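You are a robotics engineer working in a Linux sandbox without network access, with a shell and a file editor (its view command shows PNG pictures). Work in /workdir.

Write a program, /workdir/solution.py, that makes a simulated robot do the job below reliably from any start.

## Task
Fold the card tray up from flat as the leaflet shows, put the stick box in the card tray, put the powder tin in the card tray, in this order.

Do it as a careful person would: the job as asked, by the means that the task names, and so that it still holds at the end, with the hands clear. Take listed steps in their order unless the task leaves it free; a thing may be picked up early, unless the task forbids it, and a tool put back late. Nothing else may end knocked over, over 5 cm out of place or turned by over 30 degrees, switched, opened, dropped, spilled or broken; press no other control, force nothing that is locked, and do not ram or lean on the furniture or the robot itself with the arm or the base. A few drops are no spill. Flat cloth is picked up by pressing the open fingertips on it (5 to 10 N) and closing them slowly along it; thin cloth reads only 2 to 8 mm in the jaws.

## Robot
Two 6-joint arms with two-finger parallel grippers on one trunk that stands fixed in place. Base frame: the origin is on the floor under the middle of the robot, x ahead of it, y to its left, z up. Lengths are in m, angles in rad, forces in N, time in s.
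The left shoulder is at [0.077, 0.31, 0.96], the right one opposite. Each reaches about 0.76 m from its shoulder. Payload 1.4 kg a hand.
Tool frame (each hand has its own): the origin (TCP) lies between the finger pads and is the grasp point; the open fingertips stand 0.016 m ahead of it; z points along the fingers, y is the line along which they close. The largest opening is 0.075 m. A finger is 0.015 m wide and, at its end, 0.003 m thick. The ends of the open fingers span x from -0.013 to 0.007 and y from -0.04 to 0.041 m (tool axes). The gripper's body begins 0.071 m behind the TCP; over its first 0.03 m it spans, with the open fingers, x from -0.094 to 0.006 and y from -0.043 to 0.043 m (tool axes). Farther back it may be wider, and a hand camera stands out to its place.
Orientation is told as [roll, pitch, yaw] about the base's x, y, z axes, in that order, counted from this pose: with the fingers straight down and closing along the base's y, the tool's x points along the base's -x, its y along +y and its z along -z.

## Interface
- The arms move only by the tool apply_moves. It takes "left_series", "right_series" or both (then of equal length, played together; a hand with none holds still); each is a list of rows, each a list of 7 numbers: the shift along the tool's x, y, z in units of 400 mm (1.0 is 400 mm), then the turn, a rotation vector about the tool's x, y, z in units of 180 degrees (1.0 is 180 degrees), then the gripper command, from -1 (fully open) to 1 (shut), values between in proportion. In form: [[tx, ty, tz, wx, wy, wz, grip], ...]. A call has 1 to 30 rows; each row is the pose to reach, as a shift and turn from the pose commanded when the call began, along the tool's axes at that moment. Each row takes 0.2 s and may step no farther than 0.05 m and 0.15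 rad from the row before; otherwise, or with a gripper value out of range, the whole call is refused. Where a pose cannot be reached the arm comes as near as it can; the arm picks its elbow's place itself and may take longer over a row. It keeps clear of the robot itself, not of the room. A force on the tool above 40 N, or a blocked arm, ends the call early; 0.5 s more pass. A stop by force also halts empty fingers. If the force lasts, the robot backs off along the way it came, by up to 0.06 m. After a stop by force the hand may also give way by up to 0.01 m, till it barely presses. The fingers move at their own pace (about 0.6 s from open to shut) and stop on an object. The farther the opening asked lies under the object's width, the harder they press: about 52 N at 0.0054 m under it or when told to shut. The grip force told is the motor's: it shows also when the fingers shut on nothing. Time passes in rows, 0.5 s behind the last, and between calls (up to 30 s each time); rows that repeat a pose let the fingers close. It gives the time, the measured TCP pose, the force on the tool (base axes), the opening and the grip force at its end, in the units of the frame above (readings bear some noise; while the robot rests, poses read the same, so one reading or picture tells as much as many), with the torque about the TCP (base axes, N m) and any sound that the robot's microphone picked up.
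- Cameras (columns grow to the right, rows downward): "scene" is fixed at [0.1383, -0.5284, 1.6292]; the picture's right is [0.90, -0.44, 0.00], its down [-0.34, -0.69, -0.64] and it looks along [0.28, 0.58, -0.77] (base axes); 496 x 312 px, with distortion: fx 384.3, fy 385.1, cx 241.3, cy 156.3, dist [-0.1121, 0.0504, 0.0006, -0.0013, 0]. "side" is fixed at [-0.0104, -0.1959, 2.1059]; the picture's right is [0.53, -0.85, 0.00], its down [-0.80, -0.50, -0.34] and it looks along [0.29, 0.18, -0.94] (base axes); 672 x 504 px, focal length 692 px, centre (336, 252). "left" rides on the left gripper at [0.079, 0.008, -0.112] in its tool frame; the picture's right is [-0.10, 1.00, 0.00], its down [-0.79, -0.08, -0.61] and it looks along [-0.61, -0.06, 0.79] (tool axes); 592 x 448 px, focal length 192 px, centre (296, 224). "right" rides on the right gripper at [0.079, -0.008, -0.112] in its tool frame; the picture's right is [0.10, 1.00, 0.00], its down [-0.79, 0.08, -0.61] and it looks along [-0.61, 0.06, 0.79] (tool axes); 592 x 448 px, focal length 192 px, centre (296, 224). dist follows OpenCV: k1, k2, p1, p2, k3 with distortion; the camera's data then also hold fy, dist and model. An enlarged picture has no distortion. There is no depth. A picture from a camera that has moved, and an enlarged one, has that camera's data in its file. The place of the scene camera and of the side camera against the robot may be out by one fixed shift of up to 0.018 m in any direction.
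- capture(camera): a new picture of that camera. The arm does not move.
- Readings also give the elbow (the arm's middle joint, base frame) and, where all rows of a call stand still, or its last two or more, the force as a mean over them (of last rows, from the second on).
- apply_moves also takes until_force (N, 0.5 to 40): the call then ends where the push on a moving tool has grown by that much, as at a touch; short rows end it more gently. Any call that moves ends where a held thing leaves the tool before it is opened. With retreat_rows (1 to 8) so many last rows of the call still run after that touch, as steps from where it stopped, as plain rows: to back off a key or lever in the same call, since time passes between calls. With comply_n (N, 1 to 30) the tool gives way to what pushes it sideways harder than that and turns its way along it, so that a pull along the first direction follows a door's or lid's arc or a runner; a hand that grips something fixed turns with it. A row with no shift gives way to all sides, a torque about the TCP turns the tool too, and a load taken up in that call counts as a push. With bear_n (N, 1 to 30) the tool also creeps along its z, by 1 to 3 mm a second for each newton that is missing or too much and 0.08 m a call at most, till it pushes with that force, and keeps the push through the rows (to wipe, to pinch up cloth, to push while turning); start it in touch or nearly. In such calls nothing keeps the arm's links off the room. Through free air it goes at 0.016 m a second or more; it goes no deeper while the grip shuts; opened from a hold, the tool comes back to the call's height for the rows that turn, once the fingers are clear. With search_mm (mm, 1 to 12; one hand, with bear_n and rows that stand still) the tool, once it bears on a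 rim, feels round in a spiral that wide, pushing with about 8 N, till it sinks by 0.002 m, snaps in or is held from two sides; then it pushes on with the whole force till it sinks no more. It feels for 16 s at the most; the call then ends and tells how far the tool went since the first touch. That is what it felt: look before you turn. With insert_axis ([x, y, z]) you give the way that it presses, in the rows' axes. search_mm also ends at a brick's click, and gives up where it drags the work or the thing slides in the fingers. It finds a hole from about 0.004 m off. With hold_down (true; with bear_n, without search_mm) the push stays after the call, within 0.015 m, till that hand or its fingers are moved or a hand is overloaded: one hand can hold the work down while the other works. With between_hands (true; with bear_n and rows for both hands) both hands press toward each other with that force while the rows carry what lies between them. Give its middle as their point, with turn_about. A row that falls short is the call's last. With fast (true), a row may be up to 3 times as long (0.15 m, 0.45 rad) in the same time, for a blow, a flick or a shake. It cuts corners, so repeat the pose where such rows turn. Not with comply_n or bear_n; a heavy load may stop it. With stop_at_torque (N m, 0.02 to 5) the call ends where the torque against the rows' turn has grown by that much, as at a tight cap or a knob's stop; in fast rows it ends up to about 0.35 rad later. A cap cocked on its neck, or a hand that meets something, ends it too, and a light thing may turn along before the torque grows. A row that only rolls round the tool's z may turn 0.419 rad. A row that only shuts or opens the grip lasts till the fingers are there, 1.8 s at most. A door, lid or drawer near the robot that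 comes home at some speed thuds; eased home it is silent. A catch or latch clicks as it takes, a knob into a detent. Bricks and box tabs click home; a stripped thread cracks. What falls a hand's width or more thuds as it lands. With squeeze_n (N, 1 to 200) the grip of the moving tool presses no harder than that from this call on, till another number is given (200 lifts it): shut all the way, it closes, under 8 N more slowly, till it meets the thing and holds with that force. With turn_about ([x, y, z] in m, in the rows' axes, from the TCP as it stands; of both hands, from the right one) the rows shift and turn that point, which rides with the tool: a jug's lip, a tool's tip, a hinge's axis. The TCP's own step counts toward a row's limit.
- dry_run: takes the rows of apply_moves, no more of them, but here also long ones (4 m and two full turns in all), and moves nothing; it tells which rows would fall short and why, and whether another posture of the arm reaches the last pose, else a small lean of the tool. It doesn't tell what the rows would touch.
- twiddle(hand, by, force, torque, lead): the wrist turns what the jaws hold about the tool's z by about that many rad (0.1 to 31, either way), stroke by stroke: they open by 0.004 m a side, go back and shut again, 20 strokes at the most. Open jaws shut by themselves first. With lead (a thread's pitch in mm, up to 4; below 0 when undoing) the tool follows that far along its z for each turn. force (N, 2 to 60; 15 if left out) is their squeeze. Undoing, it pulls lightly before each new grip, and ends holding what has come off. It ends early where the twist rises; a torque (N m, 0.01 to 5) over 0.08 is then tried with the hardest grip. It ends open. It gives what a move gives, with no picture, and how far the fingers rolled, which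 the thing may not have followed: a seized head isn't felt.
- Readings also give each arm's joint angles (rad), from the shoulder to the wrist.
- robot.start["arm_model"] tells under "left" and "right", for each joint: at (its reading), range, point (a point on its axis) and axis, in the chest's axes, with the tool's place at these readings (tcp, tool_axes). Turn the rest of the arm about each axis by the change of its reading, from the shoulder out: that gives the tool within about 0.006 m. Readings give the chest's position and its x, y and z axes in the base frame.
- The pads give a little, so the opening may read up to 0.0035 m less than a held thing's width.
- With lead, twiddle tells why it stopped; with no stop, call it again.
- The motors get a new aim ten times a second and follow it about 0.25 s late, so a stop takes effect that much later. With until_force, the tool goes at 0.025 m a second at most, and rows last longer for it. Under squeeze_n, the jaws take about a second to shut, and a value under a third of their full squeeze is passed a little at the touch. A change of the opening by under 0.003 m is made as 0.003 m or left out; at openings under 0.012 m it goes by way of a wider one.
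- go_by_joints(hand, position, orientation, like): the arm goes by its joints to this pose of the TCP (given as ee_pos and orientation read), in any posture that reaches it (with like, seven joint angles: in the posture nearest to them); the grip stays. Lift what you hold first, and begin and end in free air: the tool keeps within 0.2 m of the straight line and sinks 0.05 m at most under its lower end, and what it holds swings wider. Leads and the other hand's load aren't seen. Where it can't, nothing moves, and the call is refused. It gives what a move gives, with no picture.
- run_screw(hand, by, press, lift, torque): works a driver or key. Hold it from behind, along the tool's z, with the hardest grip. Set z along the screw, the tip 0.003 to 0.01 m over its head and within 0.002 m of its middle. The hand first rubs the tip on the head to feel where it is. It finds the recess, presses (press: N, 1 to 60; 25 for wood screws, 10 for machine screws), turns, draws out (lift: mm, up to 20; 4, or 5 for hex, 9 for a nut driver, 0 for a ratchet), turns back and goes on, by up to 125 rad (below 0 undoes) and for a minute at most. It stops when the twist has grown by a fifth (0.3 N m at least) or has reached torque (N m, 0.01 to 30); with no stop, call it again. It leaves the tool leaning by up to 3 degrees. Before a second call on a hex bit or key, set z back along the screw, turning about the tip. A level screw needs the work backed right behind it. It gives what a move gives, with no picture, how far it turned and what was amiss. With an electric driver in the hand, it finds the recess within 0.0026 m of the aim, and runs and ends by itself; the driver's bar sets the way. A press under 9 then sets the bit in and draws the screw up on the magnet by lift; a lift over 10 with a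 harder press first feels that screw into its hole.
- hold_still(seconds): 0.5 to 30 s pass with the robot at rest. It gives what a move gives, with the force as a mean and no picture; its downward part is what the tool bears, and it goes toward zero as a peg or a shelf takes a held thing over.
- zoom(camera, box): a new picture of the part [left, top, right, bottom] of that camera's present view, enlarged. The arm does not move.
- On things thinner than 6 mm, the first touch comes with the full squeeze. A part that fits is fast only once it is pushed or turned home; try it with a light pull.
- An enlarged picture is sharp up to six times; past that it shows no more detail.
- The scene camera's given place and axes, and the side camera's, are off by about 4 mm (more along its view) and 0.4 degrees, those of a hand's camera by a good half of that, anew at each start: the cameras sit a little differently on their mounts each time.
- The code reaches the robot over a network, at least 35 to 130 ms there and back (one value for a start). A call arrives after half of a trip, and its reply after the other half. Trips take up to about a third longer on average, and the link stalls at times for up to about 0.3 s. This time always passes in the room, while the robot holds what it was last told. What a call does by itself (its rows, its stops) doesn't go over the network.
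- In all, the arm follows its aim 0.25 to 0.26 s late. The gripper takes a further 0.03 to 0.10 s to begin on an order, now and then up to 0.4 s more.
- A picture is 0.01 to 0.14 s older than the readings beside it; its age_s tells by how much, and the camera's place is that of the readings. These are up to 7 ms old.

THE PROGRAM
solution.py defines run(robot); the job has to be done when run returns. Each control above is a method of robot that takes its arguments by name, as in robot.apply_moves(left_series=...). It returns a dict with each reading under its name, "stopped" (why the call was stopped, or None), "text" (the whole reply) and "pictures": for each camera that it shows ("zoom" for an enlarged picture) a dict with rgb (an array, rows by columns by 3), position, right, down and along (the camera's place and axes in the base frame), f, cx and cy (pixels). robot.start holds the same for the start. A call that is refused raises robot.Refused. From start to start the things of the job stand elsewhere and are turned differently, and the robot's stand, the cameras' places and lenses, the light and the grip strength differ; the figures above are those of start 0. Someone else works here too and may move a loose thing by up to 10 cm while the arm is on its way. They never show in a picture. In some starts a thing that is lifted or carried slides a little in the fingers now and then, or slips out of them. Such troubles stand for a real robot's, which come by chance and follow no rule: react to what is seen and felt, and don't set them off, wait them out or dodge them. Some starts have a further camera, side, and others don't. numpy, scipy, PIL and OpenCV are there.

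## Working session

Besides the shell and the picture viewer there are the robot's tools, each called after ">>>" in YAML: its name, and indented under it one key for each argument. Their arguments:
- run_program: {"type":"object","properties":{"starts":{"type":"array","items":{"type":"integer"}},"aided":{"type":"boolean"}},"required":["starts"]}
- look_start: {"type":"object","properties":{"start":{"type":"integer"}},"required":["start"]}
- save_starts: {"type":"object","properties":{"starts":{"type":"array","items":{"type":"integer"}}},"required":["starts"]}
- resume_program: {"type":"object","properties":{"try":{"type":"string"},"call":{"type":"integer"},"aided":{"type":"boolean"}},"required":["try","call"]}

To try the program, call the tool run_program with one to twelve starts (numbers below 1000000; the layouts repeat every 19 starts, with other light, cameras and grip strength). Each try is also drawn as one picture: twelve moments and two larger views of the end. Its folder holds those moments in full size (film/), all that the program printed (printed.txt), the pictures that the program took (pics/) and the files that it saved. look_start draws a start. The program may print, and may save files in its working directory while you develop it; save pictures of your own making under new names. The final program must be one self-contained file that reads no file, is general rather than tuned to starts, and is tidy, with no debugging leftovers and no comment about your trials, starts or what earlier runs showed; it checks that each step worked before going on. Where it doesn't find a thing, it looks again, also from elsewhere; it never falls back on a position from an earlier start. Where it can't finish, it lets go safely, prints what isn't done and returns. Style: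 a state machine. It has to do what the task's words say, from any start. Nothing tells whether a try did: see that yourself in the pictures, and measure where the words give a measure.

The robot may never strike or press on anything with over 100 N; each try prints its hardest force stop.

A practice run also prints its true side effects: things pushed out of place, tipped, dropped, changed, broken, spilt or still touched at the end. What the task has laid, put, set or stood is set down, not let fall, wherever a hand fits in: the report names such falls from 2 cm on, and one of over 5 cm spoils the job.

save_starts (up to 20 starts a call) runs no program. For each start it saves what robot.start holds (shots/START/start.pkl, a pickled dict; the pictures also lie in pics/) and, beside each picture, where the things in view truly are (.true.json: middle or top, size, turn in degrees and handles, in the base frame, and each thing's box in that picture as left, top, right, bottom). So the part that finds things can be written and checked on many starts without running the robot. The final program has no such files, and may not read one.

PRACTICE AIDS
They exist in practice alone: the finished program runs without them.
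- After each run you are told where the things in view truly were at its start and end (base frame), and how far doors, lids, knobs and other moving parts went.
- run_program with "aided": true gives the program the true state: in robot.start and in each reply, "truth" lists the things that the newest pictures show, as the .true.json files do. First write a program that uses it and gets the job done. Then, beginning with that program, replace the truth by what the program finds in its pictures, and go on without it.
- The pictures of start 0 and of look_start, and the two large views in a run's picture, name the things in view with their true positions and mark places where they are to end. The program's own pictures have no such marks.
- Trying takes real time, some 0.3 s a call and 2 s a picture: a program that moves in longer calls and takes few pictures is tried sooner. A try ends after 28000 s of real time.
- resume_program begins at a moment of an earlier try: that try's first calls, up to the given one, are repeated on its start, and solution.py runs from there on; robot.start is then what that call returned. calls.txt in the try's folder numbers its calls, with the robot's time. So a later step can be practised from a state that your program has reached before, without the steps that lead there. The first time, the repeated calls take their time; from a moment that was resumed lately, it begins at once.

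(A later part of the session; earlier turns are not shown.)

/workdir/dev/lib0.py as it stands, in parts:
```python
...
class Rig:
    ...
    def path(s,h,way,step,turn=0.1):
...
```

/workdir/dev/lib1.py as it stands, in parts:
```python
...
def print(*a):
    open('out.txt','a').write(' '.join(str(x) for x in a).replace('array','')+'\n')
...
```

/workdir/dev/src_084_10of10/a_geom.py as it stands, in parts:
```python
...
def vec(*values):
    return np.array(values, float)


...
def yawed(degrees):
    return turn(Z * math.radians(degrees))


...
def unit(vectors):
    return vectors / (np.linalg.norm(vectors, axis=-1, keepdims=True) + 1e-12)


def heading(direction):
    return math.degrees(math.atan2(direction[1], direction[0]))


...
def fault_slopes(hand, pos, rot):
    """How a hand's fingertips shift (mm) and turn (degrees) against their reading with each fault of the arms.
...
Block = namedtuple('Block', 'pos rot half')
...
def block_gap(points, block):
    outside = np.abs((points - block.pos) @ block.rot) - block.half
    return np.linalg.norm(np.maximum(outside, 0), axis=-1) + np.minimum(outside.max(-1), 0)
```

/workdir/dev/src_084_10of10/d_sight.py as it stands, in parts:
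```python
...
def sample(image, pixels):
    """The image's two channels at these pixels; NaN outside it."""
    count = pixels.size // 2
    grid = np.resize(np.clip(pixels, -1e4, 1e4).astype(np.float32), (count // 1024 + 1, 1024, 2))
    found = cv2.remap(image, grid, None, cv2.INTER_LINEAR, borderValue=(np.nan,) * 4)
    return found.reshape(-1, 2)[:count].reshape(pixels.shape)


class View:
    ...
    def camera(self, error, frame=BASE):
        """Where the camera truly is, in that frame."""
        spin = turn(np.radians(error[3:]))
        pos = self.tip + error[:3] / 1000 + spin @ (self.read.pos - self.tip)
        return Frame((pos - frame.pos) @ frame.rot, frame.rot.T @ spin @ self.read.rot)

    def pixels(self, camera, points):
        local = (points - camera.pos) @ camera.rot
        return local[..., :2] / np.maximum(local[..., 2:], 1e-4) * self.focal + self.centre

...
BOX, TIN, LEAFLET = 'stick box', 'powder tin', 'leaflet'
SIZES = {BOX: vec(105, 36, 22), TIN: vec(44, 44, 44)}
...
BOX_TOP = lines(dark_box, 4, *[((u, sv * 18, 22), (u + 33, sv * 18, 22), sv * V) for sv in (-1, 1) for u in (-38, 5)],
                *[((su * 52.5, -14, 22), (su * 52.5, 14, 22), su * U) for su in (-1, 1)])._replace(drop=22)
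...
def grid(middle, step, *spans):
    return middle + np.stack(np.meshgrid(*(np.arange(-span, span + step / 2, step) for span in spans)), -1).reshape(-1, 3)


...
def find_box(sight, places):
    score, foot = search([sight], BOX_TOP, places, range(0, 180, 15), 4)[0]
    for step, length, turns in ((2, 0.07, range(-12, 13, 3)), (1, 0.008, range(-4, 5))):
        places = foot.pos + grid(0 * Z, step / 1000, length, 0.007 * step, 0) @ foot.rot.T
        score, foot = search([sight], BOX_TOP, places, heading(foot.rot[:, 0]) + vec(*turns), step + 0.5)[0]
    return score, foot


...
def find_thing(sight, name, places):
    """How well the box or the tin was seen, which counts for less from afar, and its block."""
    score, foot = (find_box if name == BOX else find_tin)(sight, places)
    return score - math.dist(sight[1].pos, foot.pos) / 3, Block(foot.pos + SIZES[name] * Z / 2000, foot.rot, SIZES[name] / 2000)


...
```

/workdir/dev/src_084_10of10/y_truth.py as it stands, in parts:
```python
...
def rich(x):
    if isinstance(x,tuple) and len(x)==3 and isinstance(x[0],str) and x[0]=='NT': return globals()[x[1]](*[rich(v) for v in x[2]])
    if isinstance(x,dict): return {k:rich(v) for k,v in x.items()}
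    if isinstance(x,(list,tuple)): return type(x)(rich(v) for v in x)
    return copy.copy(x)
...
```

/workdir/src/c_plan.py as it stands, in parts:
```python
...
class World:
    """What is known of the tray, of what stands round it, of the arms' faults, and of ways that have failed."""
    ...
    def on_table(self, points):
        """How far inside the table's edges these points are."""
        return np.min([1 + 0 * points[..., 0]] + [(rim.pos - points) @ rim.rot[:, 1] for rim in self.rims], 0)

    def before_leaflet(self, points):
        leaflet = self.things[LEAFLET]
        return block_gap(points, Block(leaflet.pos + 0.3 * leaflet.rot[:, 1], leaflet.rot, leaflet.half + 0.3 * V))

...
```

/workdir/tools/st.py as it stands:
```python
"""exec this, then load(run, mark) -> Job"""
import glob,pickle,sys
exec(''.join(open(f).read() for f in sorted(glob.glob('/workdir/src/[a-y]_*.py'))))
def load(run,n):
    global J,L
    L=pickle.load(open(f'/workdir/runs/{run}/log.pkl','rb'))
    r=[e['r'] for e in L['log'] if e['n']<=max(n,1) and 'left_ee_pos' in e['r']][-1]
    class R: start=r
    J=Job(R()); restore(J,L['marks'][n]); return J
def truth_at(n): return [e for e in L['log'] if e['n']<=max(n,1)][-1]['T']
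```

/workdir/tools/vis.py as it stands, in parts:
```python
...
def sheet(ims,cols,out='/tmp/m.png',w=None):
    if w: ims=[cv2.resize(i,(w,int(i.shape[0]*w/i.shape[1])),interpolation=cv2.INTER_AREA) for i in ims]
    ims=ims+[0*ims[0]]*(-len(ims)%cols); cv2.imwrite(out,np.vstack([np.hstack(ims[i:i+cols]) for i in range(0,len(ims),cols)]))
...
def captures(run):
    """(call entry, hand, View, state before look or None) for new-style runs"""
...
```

```bash
cd /workdir && tools/mk.sh "STOP_AFTER='survey'; MAX_TROUBLE=1"; sed -n 250,491p src/c_plan.py
```

```text
    """The ways to pin the card, on lines along the tray that lie at these v."""
    leans = [0 * U] + [tip * swung(U, V, toward) for tip in (14, 28, 40) for toward in range(-210, 31, 30)]
    ways = []
    for web, lean, opening in itertools.product(range(-30, 211, 30), leans, (0, 40)):
        hold = stance(web, lean)
        if opening == 0 or abs(hold[2, 1]) > 0.3:
            point = fingertip(hold, -Z, opening) - U * np.clip(40 * hold[2, 0], -8, 8)
            ways += [Way(vec(u, v, CARD), hold, opening, point, -force * Z)
                     for u in (-80, -50, -20, 0, 20, 50, 80) for v in across]
    return stacked(ways)


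def wall_grips(sides, angle):
    """The ways to hold a long wall at this angle, pressing the tray down by it."""
    ways = []
    for sv, web, side, u in itertools.product(sides, (-1, 1), (-25, -12, 0, 12), (-90, -80, -70, -50, -20, 10, 40)):
        hold = turn(U * sv * math.radians(angle - 90)) @ stance(90 - 90 * web, web * side * U)
        ways.append(Way(vec(web * u, sv * FLOOR_V, 0) + 30 * swung(sv * V, Z, angle), hold, 0, TIP, -14 * Z))
    return stacked(ways)


FLOOR_PINS = pin_ways((-40, -20, 0, 20), 17)
WALL_PINS = {sv: pin_ways([sv * (FLOOR_V + 25)], 20) for sv in (-1, 1)}


def same_hold(pins, pin):
    return (abs(pins.at - pin.at) < 4).all(-1) & (abs(pins.stance - pin.stance) < 0.1).all((-1, -2)) & (pins.opening == pin.opening)


def hardest_push(ways):
    return max(ways, key=lambda way: np.linalg.norm(way.force[:2]))


def pin_grip(pins, ways):
    """For each pin, in hundredths, how much of the tray's friction on the table the stroke leaves."""
    push = hardest_push(ways)
    spread = np.hypot(FLOOR_U, FLOOR_V) - (pins.at[:, 0] / 13) ** 2
    twist = np.cross(push.at - pins.at, push.force)[:, 2] / spread
    return 100 - 100 * np.hypot(twist, np.linalg.norm(push.force[:2]) / 3) / PINNED_FRICTION


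def own_room(q, balls):
    """How far, in mm, an arm is from the trunk and its limits; a joint's degree counts as two.

    What is lower than the trunk's beam has had to pass it on the way down.
    """
    passing = np.maximum(balls, (-1, -1, TRUNK[0].pos[2]))
    trunk = (np.minimum(*(block_gap(passing, block) for block in TRUNK)) - RADII)[..., :len(HAND_BALLS)].min(-1)
    longest, length = ((UPPER_ARM + FOREARM) * np.cos((elbow - FOREARM_BEND) / 2) for elbow in (JOINT_LOW[2], q[..., 2]))
    return np.minimum(1000 * np.minimum(trunk, longest - length), 2 * np.degrees(joint_room(q)))


def between(start, end, share):
    return Frame(start.pos + (end.pos - start.pos) * share, start.rot @ turn(rotvec(start.rot.T @ end.rot) * share))


def apart(tray, other):
    """How far, in mm, the tray's ends move from one place to the other."""
    return 1000 * max(math.dist(*(place.pos + 0.15 * su * place.rot[:, 0] for place in (tray, other))) for su in (-1, 1))


def footprint(name, place):
    return place.pos[..., None, :] + FOOTPRINTS[name] @ place.rot.T / 1000


class World:
    """What is known of the tray, of what stands round it, of the arms' faults, and of ways that have failed."""

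    def __init__(self):
        self.tray = self.bench = None
        self.folds = dict.fromkeys(HINGES, 0.0)
        self.things, self.rims, self.failed = {}, [], []
        self.faults = np.zeros(36)

    def latched(self, su):
        outer, top, inner = (self.folds[hinge] for hinge in FLAPS[su])
        return outer > 78 and top + inner > 160

    def folded(self):
        return self.latched(-1) and self.latched(1)

    def wall_angle(self):
        """Long walls are held a little short of upright, which lifts their ears, till an end ties them."""
        return 90 if self.latched(-1) or self.latched(1) else 86

    def fast_folds(self):
        """The folds that keep their angle whatever brushes them: of latched ends, and of ends never bent."""
        folds = {}
        for su, flap in FLAPS.items():
            if self.latched(su):
                folds |= dict.fromkeys(flap + [('ear', su, -1), ('ear', su, 1)], 90.0)
            elif sum(self.folds[hinge] for hinge in flap) < 8:
                folds |= dict.fromkeys(flap, 0.0)
        return folds

    def on_table(self, points):
        """How far inside the table's edges these points are."""
        return np.min([1 + 0 * points[..., 0]] + [(rim.pos - points) @ rim.rot[:, 1] for rim in self.rims], 0)

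    def before_leaflet(self, points):
        leaflet = self.things[LEAFLET]
        return block_gap(points, Block(leaflet.pos + 0.3 * leaflet.rot[:, 1], leaflet.rot, leaflet.half + 0.3 * V))

    def in_tray(self, place):
        """A place on the table, in the tray's frame."""
        return Frame((place.pos - self.tray.pos) @ self.tray.rot * (1000, 1000, 0), self.tray.rot.T @ place.rot)

    def outline(self, name):
        """A thing's footprint in the tray's frame."""
        return 1000 * (footprint(name, self.things[name]) - self.tray.pos) @ self.tray.rot[:, :2]

    def inside(self, name):
        return (abs(self.outline(name)) < (105, 70)).all()

    def packing_place(self, name):
        """The box goes to the left; the tin goes in the middle of the room that is left beside it."""
        u = -28 if name == BOX else (self.outline(BOX)[:, 0].max() + INSIDE_U) / 2
        return Frame(vec(u, 0, CARD), np.eye(3))

    def out_of_the_way(self, points, bench):
        """The gap from these points to the blank on its way to the bench, and to the fingers at its ends."""
        blocks = [Block(*between(self.tray, bench, share), half) for share in (0.35, 0.7, 1)
                  for half in (vec(0.234, 0.066, 1), vec(0.162, 0.122, 1))]
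        blocks.append(Block(bench.pos + 0.02 * bench.rot[:, 1], bench.rot, vec(0.28, 0.04, 1)))
        return np.min([block_gap(points, block) for block in blocks], (0, -1))

    def choose_bench(self):
        """The place for folding: square before the robot, on the table, and clear of other things."""
        def cost(bench):
            def ring(u, v):
                return bench.pos + grid(0 * Z, 1, 1, 1, 0) * (u, v, 0) @ bench.rot.T

            reach = max(math.dist(SHOULDER[hand][:2], (bench.pos + bench.rot @ (0.08 * END[hand], 0.066, 0))[:2]) for hand in HANDS)
            awkward = np.r_[(bench.pos[:2] - (0.385, 0)) / (0.035, 0.05), heading(bench.rot[:, 1]) / 12,
                            np.minimum([(0.515 - reach) / 0.006, self.on_table(ring(0.11, 0.085)).min() / 0.015,
                                        (ring(0.11, 0.066)[:, 0].min() - 0.29) / 0.015,
                                        (self.before_leaflet(ring(0.165, 0.11)).min() - 0.03) / 0.005], 0)]
            return awkward @ awkward + 2 * len(self.in_the_way(bench, 0.012))

        places = grid(vec(0.41, 0, self.tray.pos[2]), 0.015, 0.09, 0.12, 0)
        benches = sorted((Frame(pos, yawed(yaw)) for pos in places for yaw in range(-114, -65, 6)), key=cost)
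        self.bench = next((bench for bench in benches[:40]
                           if all(self.free_place(name, bench)[0] > 0.01 for name in self.in_the_way(bench))), benches[0])

    def lifting_place(self):
        """A place near the bench where the blank, turned as it is, lies clear and can be lifted."""
        places = grid(self.bench.pos, 0.01, 0.12, 0.12, 0)
        outline = places[:, None] + BLANK @ self.tray.rot.T
        room = np.min([self.before_leaflet(outline)] + [block_gap(outline, self.things[name]) + 0.015 for name in SIZES], (0, -1))
        room = np.minimum(room, np.max([lift_gap(Frame(places, self.tray.rot), sv) - 0.01 for sv in (-1, 1)], 0))
        return Frame(places[np.argmax(np.minimum(room, 0.025) - np.linalg.norm(places - self.bench.pos, axis=1) / 5)], self.tray.rot)

    def in_the_way(self, bench, gap=0.004):
        return [name for name in SIZES if self.out_of_the_way(footprint(name, self.things[name]), bench) < gap]

    def free_place(self, name, bench):
        """The room at the nearest place on the table where this thing is out of the way, and that place."""
        thing, other = self.things[name], self.things[TIN if name == BOX else BOX]
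        places, found = grid(thing.pos, 0.01, 0.35, 0.2, 0), []
        for yaw in range(-90, 90, 15) if name == BOX else [0]:
            points = footprint(name, Frame(places, yawed(yaw) @ thing.rot))
            room = np.min([self.out_of_the_way(points, bench), self.on_table(points).min(-1) - 0.005,
                           block_gap(points, Block(*self.tray, vec(0.234, 0.125, 1))).min(-1) + 0.01,
                           self.before_leaflet(points).min(-1) - 0.03, block_gap(points, other).min(-1) - 0.03,
                           places[:, 0] - 0.25, 0.62 - places[:, 0]], 0)
            scores = np.minimum(room, 0.03) - np.linalg.norm(places - thing.pos, axis=1) / 30 - abs(yaw) / 30000
            found.append((scores.max(), Frame(places[scores.argmax()], yawed(yaw) @ thing.rot)))
        return max(found, key=lambda entry: entry[0])

    def plan_carry(self, name, packing):
        """Plans to carry a thing into the tray; to a free place if it is not to be packed, or cannot be in one go."""
        def plan_to(end):
            return self.plan(carry_strokes(name, self.in_tray(self.things[name]), end), touched=[name])

        direct = packing and plan_to(self.packing_place(name))
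        if direct and direct.room > 0:
            return direct
        aside = plan_to(self.in_tray(self.free_place(name, self.bench)[1]))
        return direct if direct and direct.room > min(aside.room, 0) - 4 else aside

    def postures(self, hand, ways, obstacles):
        """The room that the arm has at each way, and its balls there: as it truly stands, is aimed, and reads."""
        goal, (_, steady, offsets) = goal_of(self.tray, ways), self.faults.reshape(2, 3, 6)[HANDS.index(hand)]
        read = joints(hand, *goal_of(self.tray, ways, steady)[:2]) - np.radians(offsets)
        q = np.stack([joints(hand, goal.pos, goal.rot), strained(hand, read, goal.wrench), read])
        balls = arm_balls(hand, q, goal.opening)
        return np.minimum(self.clearance(balls[0], obstacles), own_room(q, balls).min(0)), balls

    def obstacles(self, touched=()):
        """Blocks to keep clear of, each with the first ball that has to, and a gap that it is let off."""
        blocks = self.things | panel_blocks(self.tray, self.folds)
        return [(block, len(FINGER_BALLS) * (name in touched), 0.01 * (name in self.folds)) for name, block in blocks.items()]

    def clearance(self, balls, obstacles):
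        """How far, in mm, an arm is from the table and the obstacles."""
        gaps = [(balls[..., 2] - RADII - self.tray.pos[2])[..., 8:]]
        gaps += [(block_gap(balls, block) - RADII + slack)[..., first:] for block, first, slack in obstacles]
        return 1000 * np.concatenate(gaps, -1).min(-1)

    def distrust(self, ways):
        return 8 * sum(same_hold(ways, way) for way in self.failed)

    def plan(self, strokes, pins=None, swept=(), touched=HINGES, held=None):
        """The stroke, and the place for the other hand to pin the tray, that leave most room."""
        ranked, obstacles = [], self.obstacles(touched)
        for cost, hand, ways in strokes:
            room, balls = self.postures(hand, stacked(ways), obstacles)
            pressed = [self.tray.pos + self.tray.rot @ way.at / 1000 for way in ways if way.at[2] < 0]
            room = min(room.min(), ROOMY, *(1000 * self.on_table(point) for point in pressed))
            ranked.append((room, cost + self.distrust(ways[0]), hand, ways, balls))
        ranked.sort(key=lambda entry: entry[1] - entry[0])
        if pins is None:
            room, cost, hand, ways, _ = ranked[0]
            return Plan(room - cost, room, hand, ways, None)
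        best, known = Plan(-math.inf, None, None, None, None), {}
        pins = pins._replace(force=pins.force - hardest_push(ways).force * vec(1, 1, 0) / 2)
        costs = 8 * np.linalg.norm(pins.stance[:, :2, 2], axis=1) + np.abs(pins.at - pins.at.mean(0)) @ vec(0.025, 0.07, 0)
        costs += self.distrust(pins) - (8 * same_hold(pins, held) if held else 0)
        obstacles = self.obstacles(HINGES[:2] if pins.at[0, 2] > 20 else ()) + [(block, 0, 0.01) for block in swept]
        for room, cost, hand, ways, balls in ranked[:12]:
            if room - cost - costs.min() <= best.score:
                break
            if hand not in known:
                known[hand] = self.postures(OTHER[hand], pins, obstacles)
            free, pinning = known[hand]
            nearest = balls[1, np.argmax(END[hand] * balls[1, :, :len(HAND_BALLS), 1].mean(-1))]
            free = np.min([np.minimum(free, room), pin_grip(pins, ways) / 2, 1000 * arm_gap(pinning[0], nearest),
                           END[hand] * (hardest_push(ways).at[0] - pins.at[:, 0]),
                           1000 * self.on_table(self.tray.pos + pins.at @ self.tray.rot.T / 1000)], 0)
            order = np.argsort(costs - free)
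            for some in np.array_split(order, len(order) // 40)[:40]:
                if free[some[0]] - costs[some[0]] - cost <= best.score:
                    break
                gaps = [1000 * arm_gap(standing[some], moving) for standing, moving in zip(pinning, balls[[0, 1, 1]])]
                rooms = np.min([free[some], *gaps], 0)
                pick = np.argmax(rooms - costs[some])
                if rooms[pick] - costs[some[pick]] - cost > best.score:
                    pin = Way(*(field[some[pick]] for field in pins))
                    best = Plan(rooms[pick] - costs[some[pick]] - cost, rooms[pick], hand, ways, pin)
        return best
```

>>> run_program:
  starts: [123]
  aided: true

```text
start 123: the program ran to its end; ended at 33 s after 30 calls; force stops 0; side effects: none; picture: runs/087_start123/film.png
truly, at the start (base frame, m): card tray middle [0.477, -0.064, 0.732], turned -70.0 degrees; stick box middle [0.708, 0.13, 0.741], turned -93.0 degrees; card tray inside top [0.481, -0.062, 0.733], turned -70.0 degrees; powder tin middle [0.517, -0.414, 0.752], turned -40.0 degrees; card tray left inner wall middle [0.407, 0.125, 0.732], turned to 0.0 degrees (shut 90.0, open 0.0); card tray left wall top middle [0.418, 0.095, 0.732], turned to 0.0 degrees (shut 90.0, open 0.0); card tray right front ear middle [0.436, -0.223, 0.732], turned to 0.0 degrees (shut 90.0, open 0.0)
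truly, at the end (base frame, m): card tray middle [0.477, -0.064, 0.732], turned -70.0 degrees; stick box middle [0.708, 0.13, 0.741], turned -93.0 degrees; card tray inside top [0.481, -0.062, 0.733], turned -70.0 degrees; powder tin middle [0.517, -0.414, 0.752], turned -40.0 degrees; card tray left inner wall middle [0.407, 0.125, 0.732], turned to 0.0 degrees (shut 90.0, open 0.0); card tray right front ear middle [0.436, -0.223, 0.732], turned to 0.0 degrees (shut 90.0, open 0.0); card tray left wall top middle [0.418, 0.095, 0.732], turned to 0.0 degrees (shut 90.0, open 0.0); card tray right inner wall middle [0.548, -0.253, 0.732], turned to 0.0 degrees (shut 90.0, open 0.0); card tray left back ear middle [0.519, 0.095, 0.732], turned to 0.0 degrees (shut 90.0, open 0.0); card tray right wall top middle [0.537, -0.223, 0.732], turned to 0.0 degrees (shut 90.0, open 0.0); card tray left outer wall middle [0.43, 0.065, 0.732], turned to 0.0 degrees (shut 90.0, open 0.0); card tray right outer wall middle [0.525, -0.193, 0.732], turned to 0.0 degrees (shut 90.0, open 0.0); card tray left front ear middle [0.342, 0.03, 0.732], turned to 0.0 degrees (shut 90.0, open 0.0); card tray right back ear middle [0.613, -0.157, 0.732], turned to 0.0 degrees (shut 90.0, open 0.0); card tray front wall middle [0.388, -0.097, 0.732], turned to 0.0 degrees (shut 90.0, open 0.0); card tray back wall middle [0.567, -0.031, 0.732], turned to 0.0 degrees (shut 90.0, open 0.0)
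truly, parts that move: card tray left inner wall turns from 90 (shut) to 0 (open) degrees: 0 at the start, 0 to 0 on the way, 0 at the end; card tray left wall top turns from 90 (shut) to 0 (open) degrees: 0 at the start, 0 to 0 on the way, 0 at the end; card tray right front ear turns from 90 (shut) to 0 (open) degrees: 0 at the start, 0 to 0 on the way, 0 at the end; card tray left outer wall turns from 90 (shut) to 0 (open) degrees: 0 at the start, 0 to 0 on the way, 0 at the end; card tray left back ear turns from 90 (shut) to 0 (open) degrees: 0 at the start, 0 to 0 on the way, 0 at the end; card tray left front ear turns from 90 (shut) to 0 (open) degrees: 0 at the start, 0 to 0 on the way, 0 at the end; card tray front wall turns from 90 (shut) to 0 (open) degrees: 0 at the start, 0 to 0 on the way, 0 at the end; card tray back wall turns from 90 (shut) to 0 (open) degrees: 0 at the start, 0 to 0 on the way, 0 at the end
```

```bash
cd /workdir && cat runs/087_start123/out.txt; cat tools/pics.py; cat > /tmp/s123.py <<'EOF'
exec(open('/workdir/tools/st.py').read())
run='087_start123'
L=pickle.load(open(f'/workdir/runs/{run}/log.pkl','rb'))
print(L['marks'].keys())
J=load(run,30)
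w=J.world
print(w.tray.pos,heading(w.tray.rot[:,0]))
for n,b in w.things.items(): print(n,b.pos,heading(b.rot[:,0]))
for r in w.rims: print('rim',r.pos,heading(r.rot[:,1]))
T=truth_at(30)
for n in (BOX,TIN,LEAFLET):
    if n in T:
        p=np.array(T[n]['centre'])*(1,1,0)+w.tray.pos*Z; print(n,T[n]['centre'],T[n]['yaw'],w.on_table(p),w.before_leaflet(p))
EOF
python /tmp/s123.py; python tools/pics.py 087_start123 "17,18,21,22,25,26,29,30" 2 592
```

```text
 18 r ERR tray[-5 9 -3]
14 survey TROUBLE 30 the box or the tin is not to be seen | W 0 0 @[477 -64] 20
END 30 sim 33 real 41 cpu 18
exec(open('/workdir/tools/vis.py').read())
# pics.py run "calls" cols width
want=eval(sys.argv[2]); ims=[]
for e,h,v,st,f in captures(sys.argv[1]):
    if e['n'] in want:
        im=cv2.imread(f); cv2.putText(im,f"{e['n']}{h[0]} {e['state']}",(5,20),0,.7,(0,0,255),2); ims.append(im)
sheet(ims,int(sys.argv[3]),w=int(sys.argv[4]))
dict_keys([14, 30])
[ 0.4771 -0.0615  0.7313] -69.18118610609143
leaflet [ 0.7411 -0.1864  0.8656] -93.0
rim [0.508  0.2319 0.7313] 84.0
rim [ 0.2832 -0.0411  0.7313] 174.00000000000003
rim [ 0.4348 -0.4643  0.7313] -96.00000000000001
stick box [0.708, 0.13, 0.741] -93.0 0.080392319278231 0.10428330290338048
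powder tin [0.517, -0.414, 0.752] -40.0 0.058622833157306965 0.11892510636043568
leaflet [0.744, -0.186, 0.863] -93.0 0.3091017864630306 -0.0556187869237838
```

View /tmp/m.png

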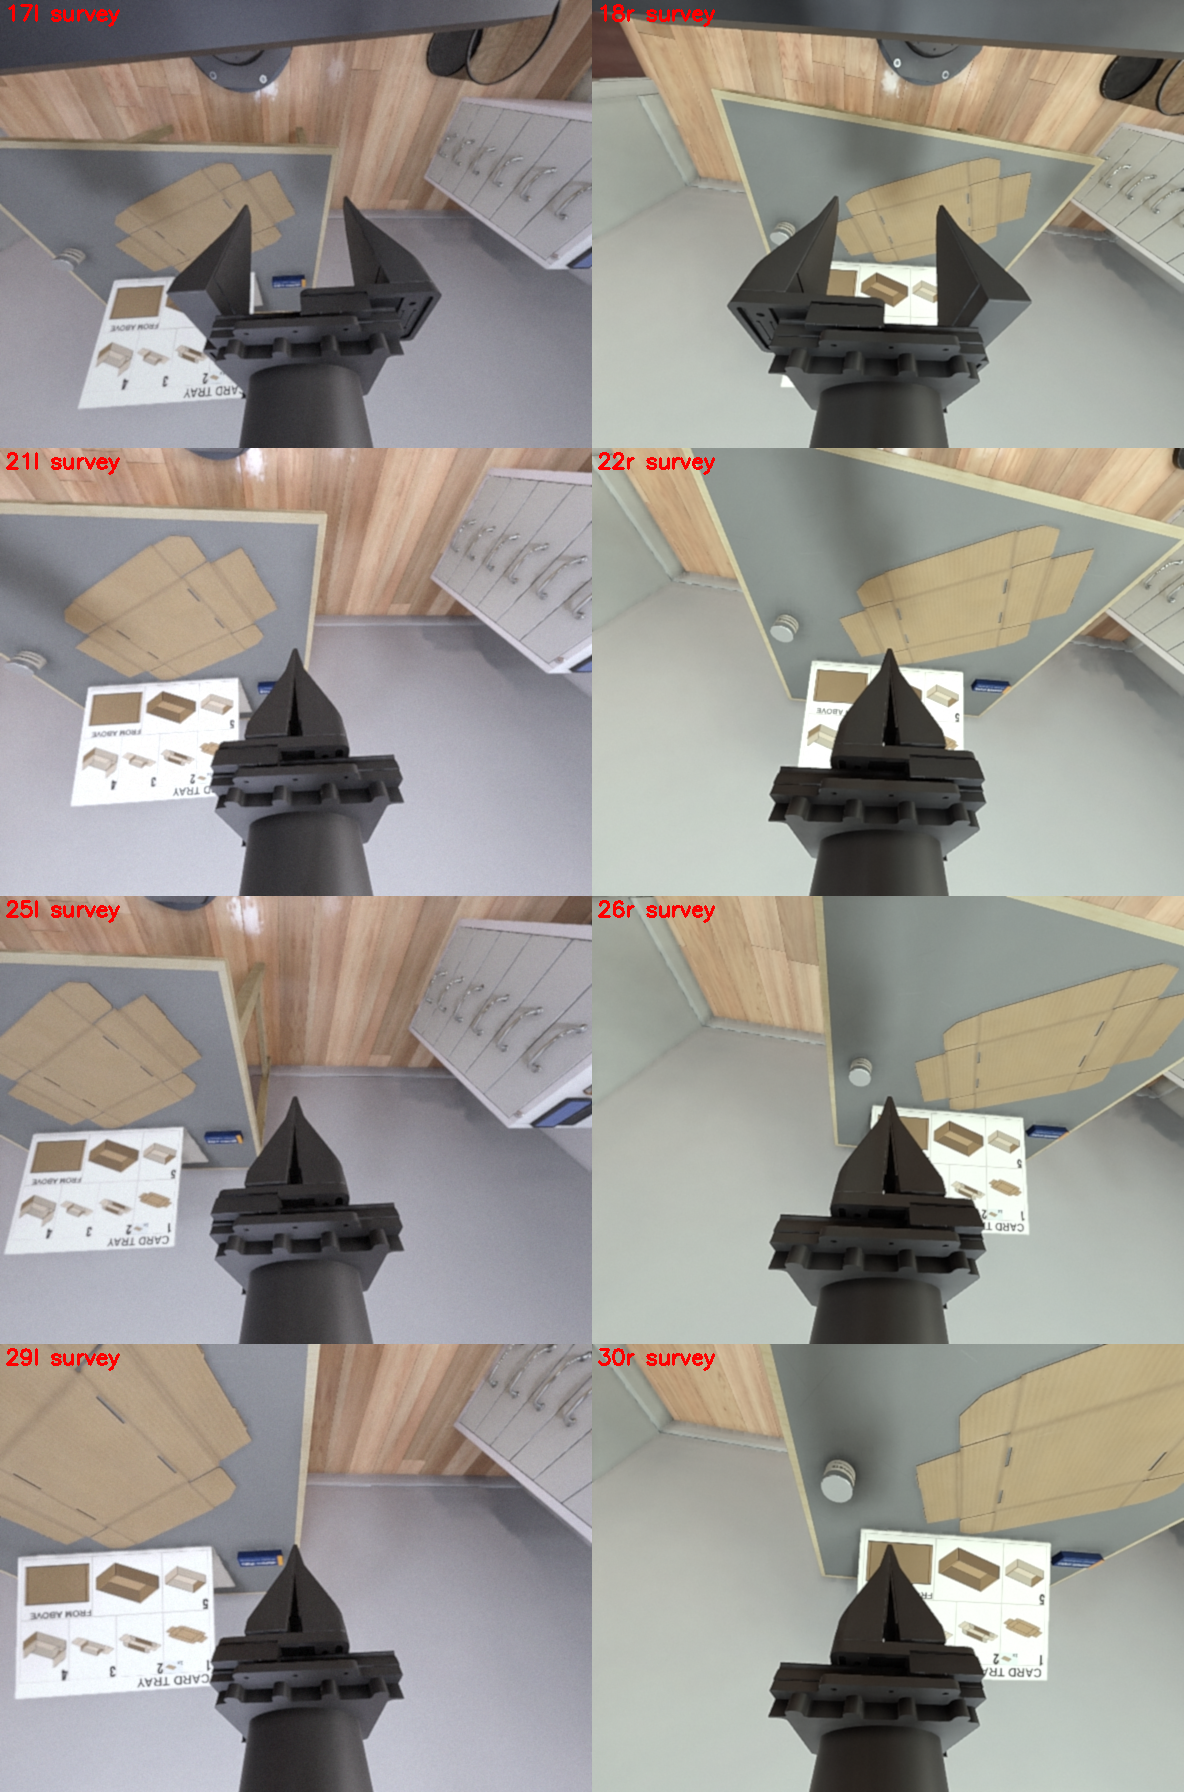

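```bash
cd /workdir && cat tools/vis.py; cat tools/tintest.py; cat tools/mkthings.py; ls dev/things2 | wc -l; ls dev/things2 | head -5; du -sh dev/things2; df -h /workdir | tail -1; ls -d runs/0[6-8]*_start*/log.pkl | wc -l
```

```text
# offline helpers for vision tests
import glob,sys,pickle,time,os,json
exec(''.join(open(f).read() for f in sorted(glob.glob('/workdir/src/[a-y]_*.py'))))
def mkview(r,h,pic=None,mount=0*Z):
    pose=lambda h:(vec(*r[h+'_ee_pos']),OLD['from_rpy'](r[h+'_orientation']))
    C=lambda k,m:arm_covers(k,joints(k,*pose(k)),1000*r[k+'_grip_width'],m)
    p,R=pose(h); return View(pic or r['pictures'][h],p+R@TIP/1000,R@mount,C(h,.005)[:4]+C(OTHER[h],.008))
def samples(runs):
    for run in runs:
        try: L=pickle.load(open(run+'/log.pkl','rb'))
        except Exception: continue
        last=None
        for e in L:
            r=e['r']
            if 'left_ee_pos' in r: last=r
            for h in HANDS:
                if h in r.get('pictures',{}) and last and 'T' in e:
                    yield f"{os.path.basename(run)[:3]}@{e['n']}{h[0]}",h,last,mkview(last,h,r['pictures'][h]),Frame(*OLD['tray_truth'](e['T'])),dict.fromkeys(HINGES,0.)|true_folds(e['T']),e['T']
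def draw(fit,name='',k=2):
    im=fit.view.rgb[...,::-1].copy(); im[np.isnan(fit.view.tones[...,0]),0]=160; o=cv2.resize(im,None,fx=k,fy=k,interpolation=cv2.INTER_CUBIC); m=fit.match(1)
    for p,n,s in zip(m.pixels,m.normal,m.strength.max(1)):
        c=(p+.5)*k-.5; t=vec(-n[1],n[0])*2*k; cv2.line(o,tuple(((c-t)*8).astype(int)),tuple(((c+t)*8).astype(int)),(0,255,0) if s>.33 else (0,0,255),1,cv2.LINE_AA,3)
    cv2.putText(o,name,(5,25),0,.8,(255,0,0),2); return o
def sheet(ims,cols,out='/tmp/m.png',w=None):
    if w: ims=[cv2.resize(i,(w,int(i.shape[0]*w/i.shape[1])),interpolation=cv2.INTER_AREA) for i in ims]
    ims=ims+[0*ims[0]]*(-len(ims)%cols); cv2.imwrite(out,np.vstack([np.hstack(ims[i:i+cols]) for i in range(0,len(ims),cols)]))
def shot(s):
    r=pickle.load(open(f'/workdir/shots/{s}/start.pkl','rb'))
    return r,{t['name']:t for f in glob.glob(f'/workdir/shots/{s}/pics/*.true.json') for t in json.load(open(f))['things']}
def topdown(sights,z,k=400):
    P=np.stack(np.meshgrid(1-np.arange(.9*k)/k,.65-np.arange(1.3*k)/k,[z],indexing='ij'),-1)[:,:,0]; acc=0; n=1e-6
    for v,c in sights:
        px=v.pixels(c,P).astype(np.float32); m=np.isfinite(v.at(c,P)[...,:1]); acc=acc+cv2.remap(v.rgb[...,::-1],px,None,cv2.INTER_LINEAR)*1.*m; n=n+m
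    return (acc/n).astype(np.uint8).copy(),lambda p:(int((.65-p[1])*k),int((1-p[0])*k))
def captures(run):
    """(call entry, hand, View, state before look or None) for new-style runs"""
    run=glob.glob(f'/workdir/runs/{run}')[0]; L=pickle.load(open(run+'/log.pkl','rb')); looks={n:s for n,h,s in L['looks']}
    caps=[e for e in L['log'] if e['name']=='capture']
    files=[f for f in sorted(glob.glob(run+'/pics/*.png'),key=lambda f:int(os.path.basename(f).split('_')[0])) if not os.path.basename(f).startswith('000')][-len(caps):]
    mounts=rich(L['marks'][max(L['marks'])]['eyes'])['mount']; last=None; k=0
    for e in L['log']:
        if 'left_ee_pos' in e['r']: last=e['r']
        if e['name']=='capture':
            h=list(e['r']['pictures'])[0]; f=files[k]; k+=1; assert h in f,(f,h)
            if h not in HANDS: continue
            yield e,h,(lambda last=last,h=h,e=e,f=f:mkview(last,h,e['r']['pictures'][h]|dict(rgb=cv2.imread(f)[...,::-1].copy()),mounts[h])),(rich(looks[e['n']]) if e['n'] in looks else None),f
def thing_set(pat='*'):
    for f in sorted(glob.glob(f'/workdir/dev/things/{pat}.pkl')):
        for x in pickle.load(open(f,'rb')):
            x=rich(x); v=View.__new__(View); vars(v).update(x['v']); v.tones=v.tones.astype(np.float32); v.rgb=cv2.imdecode(v.rgb,1); W=World(); vars(W).update(x['W'])
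            yield x['name'],v,x['cam'],W,x['true']
"""tintest.py t|b: locate() on single stored views (close looks and survey pairs)"""
exec(open('/workdir/tools/vis.py').read())
from multiprocessing import Pool
cv2.setNumThreads(1)
N={'t':TIN,'b':BOX}[sys.argv[1]]
def load(f):
    for x in pickle.load(open(f,'rb')):
        x=rich(x); v=View.__new__(View); vars(v).update(x['v']); v.tones=v.tones.astype(np.float32); v.rgb=cv2.imdecode(v.rgb,1); W=World(); vars(W).update(x['W'])
        if N in x['T'] and LEAFLET in W.things: yield x['name'],v,x['cam'],W,x['T'],x['close']
def one(f):
    X=list(load(f)); out=[]
    def test(xs,span,forget):
        name,v,c,W,T,_=xs[-1]; W=copy.deepcopy(W); t=vec(*T[N]['centre'])+W.tray.pos-OLD['tray_truth'](T)[0]
        if BOX not in W.things: W.things[BOX]=Block(0*Z,np.eye(3),Z)
        if forget: W.things.pop(N,None)
        E=Eyes(None,W); got=[]; CONVINCING[N]=C(got); t0=time.time(); E.locate(N,[(x[1],x[2]) for x in xs],span); e=1000*math.dist(W.things[N].pos[:2],t[:2])
        out.append((name,len(xs),got[0],e,time.time()-t0))
    if len(X)>=4: test(X[:4],.6,True)
    for x in X:
        if x[5]: test([x],.13,False)
    return out
TH=CONVINCING[N]
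class C:
    __array_ufunc__=None
    def __init__(s,g): s.g=g
    def __lt__(s,v): s.g.append(float(v)); return True
R=sum(Pool(2).map(one,sorted(glob.glob('/workdir/dev/things2/*.pkl'))),[])
for n,k,s,e,t in R:
    if e>12 or s<TH+.12: print(n,k,'%.2f err %.0f'%(s,e))
for k in (4,1): print(k,'good',np.percentile([r[2] for r in R if r[1]==k and r[3]<20],[0,10,50]),'err',np.percentile([r[3] for r in R if r[1]==k and r[3]<20],[50,90]),'time',max(r[4] for r in R if r[1]==k))
"""mkthings.py RUN...: stores views in which box/tin should be visible"""
exec(open('/workdir/tools/vis.py').read())
for run in sys.argv[1:]:
    run=os.path.basename(run); caps=list(captures(run)); L=pickle.load(open(f'/workdir/runs/{run}/log.pkl','rb')); E={}; last=None
    for e in L['log']:
        if 'left_ee_pos' in e['r']: last=e['r']
        E[e['n']]=last
    final=rich(L['marks'][max(L['marks'])]); out=[]
    for k,(e,h,v,s,f) in enumerate(caps):
        if not (e['state'][:4]=='surv' and k<10 or s is None): continue
        nx=next((c[3] for c in caps[k+1:] if c[3]),final); r=E[e['n']]; v=v()
        err=fault_slopes(h,vec(*r[h+'_ee_pos']),OLD['from_rpy'](r[h+'_orientation']))@nx['eyes']['faults']
        W=dict(nx['world'],rims=final['world']['rims'],things=final['world']['things']|nx['world']['things'])
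        d=dict(vars(v)); d['tones']=v.tones.astype(np.float16); d['rgb']=cv2.imencode('.jpg',v.rgb[...,::-1],[1,95])[1]
        out.append(plain(dict(v=d,cam=v.camera(err),W=W,T={n:e['T'][n] for n in (BOX,TIN,'card tray') if n in e['T']},name=f"{run[:3]}s{run.split('start')[1]}@{e['n']}{h[0]}",close=s is None)))
    pickle.dump(out,open(f'/workdir/dev/things2/{run}.pkl','wb'))
26
068_start0.pkl
068_start1.pkl
068_start12.pkl
068_start14.pkl
068_start5.pkl
229M	dev/things2
/dev/vda        252G  6.4G   75G   8% /
105
```

```bash
cd /workdir && cat > tools/surv.py <<'EOF'
"""surv.py RUNGLOB: per-view scores of box and tin in the survey"""
exec(open('/workdir/tools/vis.py').read())
from multiprocessing import Pool
cv2.setNumThreads(1)
def sights_of(run):
    run=os.path.basename(run); caps=list(captures(run)); L=pickle.load(open(f'/workdir/runs/{run}/log.pkl','rb')); E={}; last=None
    for e in L['log']:
        if 'left_ee_pos' in e['r']: last=e['r']
        E[e['n']]=last
    ms=sorted(L['marks']); after=rich(L['marks'][ms[1]]); S=[]
    for k,(e,h,v,s,f) in enumerate(caps):
        if e['state'][:4]!='surv' or e['n']>ms[1]: continue
        nx=next((c[3] for c in caps[k+1:] if c[3]),after); r=E[e['n']]; v=v()
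        err=fault_slopes(h,vec(*r[h+'_ee_pos']),OLD['from_rpy'](r[h+'_orientation']))@nx['world']['faults']
        S.append((v,v.camera(err))); T=e['T']
    W=World(); vars(W).update(after['world']); return S,W,T
def one(run):
    S,W,T=sights_of(run); out=os.path.basename(run)
    for N in SIZES:
        t=vec(*T[N]['centre'])+W.tray.pos-OLD['tray_truth'](T)[0]
        places=grid(W.tray.pos,0.008 if N==BOX else .004,.6,.6,0)
        free=(W.on_table(places)>-0.02)&(W.before_leaflet(places)>0)&(abs(places[:,0]-0.52)<0.34)
        if N==TIN: free&=block_gap(places,bx)>.015
        else: bx=Block(t,yawed(T[N]['yaw']),SIZES[N]/2000)
        far=np.linalg.norm((places-t)[:,:2],axis=1)>.12
        row=[]
        for s in S:
            sc,b=find_thing(s,N,places[free]); f,fb=find_thing(s,N,places[free&far])
            row.append('%2.0f%s/%2.0f'%(100*sc,'' if math.dist(b.pos[:2],t[:2])<.02 else '!',100*f))
        out+='\n   '+N[-3:]+' '+' '.join(row)
    return out
if __name__=='__main__':
    for o in Pool(2).imap(one,sorted(sum((glob.glob('/workdir/runs/'+a) for a in sys.argv[1:]),[]))): print(o)
EOF
OMP_NUM_THREADS=1 python tools/surv.py '087_*' '084_*' '082_*'
```

```text
082_start75
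   box -12!/-12 23/-8 38/-9 18/-6
   tin 33!/ 9 12!/12 31/10 63/20
082_start77
   box 19/-13  2/-8 24/-12 -2/-1
   tin 17!/19 22!/22 25/27 63/17
082_start79
   box 26/ 5 19/ 3 34/ 6  1!/ 1
   tin 13!/13 45/ 4 30/23 13!/ 6
082_start80
   box 35/-4  8/-4 39/-4  6/-6
   tin 18!/18 63/10 49/13  4!/ 4
082_start83
   box 25/ 1 14!/ 1 30/-0  0!/ 0
   tin 15!/15 55/ 5 35/15 35/ 6
082_start85
   box  2/-4 -8!/-8 -8/-9  4/-9  2/-8  1/-11 16/-8  6/-10
   tin 15/11  6!/ 6 18/ 8 53/10 16!/16 58/ 5  6!/ 6 65/14
082_start86
   box 31/-8 15/-13 38/-3  5/-2
   tin 31/17 50/ 2 40/ 7 56/ 4
082_start87
   box 39/-12 16/-11 43/-2 21/-12
   tin 23/11 13!/13 30/10 48/ 4
082_start89
   box 15/-8 20/-8 38/-13 21/-3
   tin 28/ 9 49/18  8!/ 8 54/20
082_start92
   box 31/-3 20/-9 35/ 1 -7!/-7
   tin 43/24 61/ 9 39/17 63/13
084_start101
   box 29/ 4 21/ 1 37/-4  1!/ 1 35/-5 -14!/-14
   tin 13!/13  6/ 7  9/20 13!/13 18!/18 48/14
084_start103
   box 38/-16 18/-9 42/-18 16/-10
   tin 33/ 3  6!/ 6 33/19 53/ 3
084_start105
   box 16/-11  2/-12 24/-0 -5/-12
   tin 31/15 64/ 5 31/12 69/ 6
084_start106
   box 41/-7 29/-10 43/-15 32/-8
   tin 26!/17  8!/ 8 31/14 37/ 5
084_start107
   box 38/-10 -5!/-10 41/-6 -5!/-5
   tin 24/14 57/14 17/ 9 59/ 9
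084_start108
   box 15/-10 17/-1 37/-4 -1!/-1
   tin 22/ 9 58/16  7!/ 7 64/17
084_start112
   box 40/-10 32/ 9 41/-14 30/-5
   tin 34!/21 12!/12 31/16 59/14
084_start95
   box  7/-3 25/-7 37/-5 26/-9
   tin 11/11 18!/18 11/15 62/ 9
084_start96
   box 30/-12 12/-17 39/-10  6/-0
   tin 31!/15  9!/ 9 32/26 70/ 4
084_start97
   box 38/-17 23/ 1 39/-16 27/-1
   tin 28/21 46/20 16!/16 50/16
087_start123
   box -4/-4 -8!/-8 -8/-9 -4/-7 -2/-13 -5/-11  5/-6 -1/-9
   tin  7!/12 27/ 3 11/11 55/13 16!/16 60/ 7  5!/ 5 68/ 7
```

```bash
cd /workdir && cat > /tmp/b123.py <<'EOF'
__name__='x'
exec(open('/workdir/tools/surv.py').read())
ims=[]
for run,ks in (('087_start123',(3,4,6,7)),('082_start85',(3,4,6,7)),('084_start106',(2,3)),('082_start77',(2,3))):
  S,W,T=sights_of(run); t=vec(*T[BOX]['centre'])+W.tray.pos-OLD['tray_truth'](T)[0]
  print(run,T[BOX])
  for k in ks:
    v,c=S[k]; sc,foot=find_box(S[k],grid(t*(1,1,0)+W.tray.pos*Z,.008,.03,.03,0))
    pts,out=foot.pos+BOX_TOP.points@foot.rot.T/1000,BOX_TOP.outward@foot.rot.T/1000
    rim=pts-(22*(((c.pos-pts)*out).sum(-1)>0))[:,None]*Z/1000
    i,o=(v.pixels(c,rim+w*out) for w in (-1.5,1.5)); b=.7*unit(o-i)
    d=sample(v.tones,i-b)-sample(v.tones,o+b); print(k,'%.2f d%.2f'%(sc,math.dist(c.pos,t)),I(10*d@(-1,-2)))
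    m=v.pixels(c,t); K=5; M=np.float32([[K,0,150-K*m[0]],[0,K,100-K*m[1]]]); im=cv2.warpAffine(v.rgb[...,::-1].copy(),M,(300,200),flags=cv2.INTER_CUBIC)
    for p in i-b: cv2.circle(im,tuple(I(M@(*p,1)).tolist()),1,(0,255,0),-1)
    for p in o+b: cv2.circle(im,tuple(I(M@(*p,1)).tolist()),1,(0,0,255),-1)
    ims.append(im)
sheet(ims,4)
EOF
python /tmp/b123.py
```

```text
087_start123 {'name': 'stick box', 'centre': [0.708, 0.13, 0.741], 'size': [0.105, 0.036, 0.022], 'yaw': -93.0, 'tilt': 0, 'foot_top_z': [0.73, 0.752]}
3 0.18 d0.67 [ 4  2  3  2  2  2  3  3  5  9 10 10  9 10 10  9  0  0  0  0  7  9 10 11]
4 0.19 d0.62 [  2   3   5   4   3   3   2   1   8   9   9  10   9   9  10  10   2   3   5   5 -10  -6   3   7]
6 0.21 d0.48 [                   3                    3                    4                    5                    4                    4 -9223372036854775808
 -9223372036854775808                   10                   10                    9                   10                   11                   11
                   10                   11                    4                    7                    8                    9 -9223372036854775808
 -9223372036854775808 -9223372036854775808 -9223372036854775808]
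7 0.22 d0.66 [ 4  4  4  4  4  3  3  2  8  8  8  8  8  7  8  7 10  9  9  7 -2 -3 -3 -3]
082_start85 {'name': 'stick box', 'centre': [0.708, 0.13, 0.751], 'size': [0.105, 0.036, 0.022], 'yaw': -93.0, 'tilt': 0, 'foot_top_z': [0.74, 0.762]}
3 0.26 d0.67 [ 7  4  5  3  6  4  5  3  7 10 11  9 10 10 10  9  0  0  0  0  8 10 12 13]
4 0.23 d0.61 [ 4  4  4  4  5  4  3  2  9 10 11 10 10 11 11 11  2  4  5  5 -9 -6  7 11]
6 0.32 d0.47 [                   7                    7                    6                    3                    7                    7 -9223372036854775808
 -9223372036854775808                   11                   10                   10                   10                   11                   11
                   10                   10                    6                    6                   10                   11 -9223372036854775808
 -9223372036854775808 -9223372036854775808 -9223372036854775808]
7 0.28 d0.66 [ 6  5  4  6  5  4  4  5  7  8  8  8  8  8  7  8 11  9  8  7 -2 -3 -3 -4]
084_start106 {'name': 'stick box', 'centre': [0.353, 0.245, 0.756], 'size': [0.105, 0.036, 0.022], 'yaw': -29.0, 'tilt': 0, 'foot_top_z': [0.745, 0.767]}
2 0.56 d0.35 [ 16  15  14  15  14  14  13  21  14  15  14  15  15  16  16  12  11  11  11  11 -15 -16 -16 -10]
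3 0.52 d0.58 [                  10                   10                   11                   10                   12                   10                   10
 -9223372036854775808                   10                   10                   10                    9                   10                   10
                   10                   10                   11                   13                   15                    9 -9223372036854775808
 -9223372036854775808 -9223372036854775808 -9223372036854775808]
082_start77 {'name': 'stick box', 'centre': [0.454, 0.35, 0.743], 'size': [0.105, 0.036, 0.022], 'yaw': -176.0, 'tilt': 0, 'foot_top_z': [0.732, 0.754]}
2 0.38 d0.43 [ 8 10 11 10 10  9  9  9  7  7  8  8  8  8  7  7  0  1  1  0 11  9 10  9]
3 0.22 d0.69 [ 5  5  5  4  5  4  5  4  3  3  4  4  4  4  4  2  5  8  7  8 -5 -6 -6 -3]<string>:1793: RuntimeWarning: invalid value encountered in cast
```

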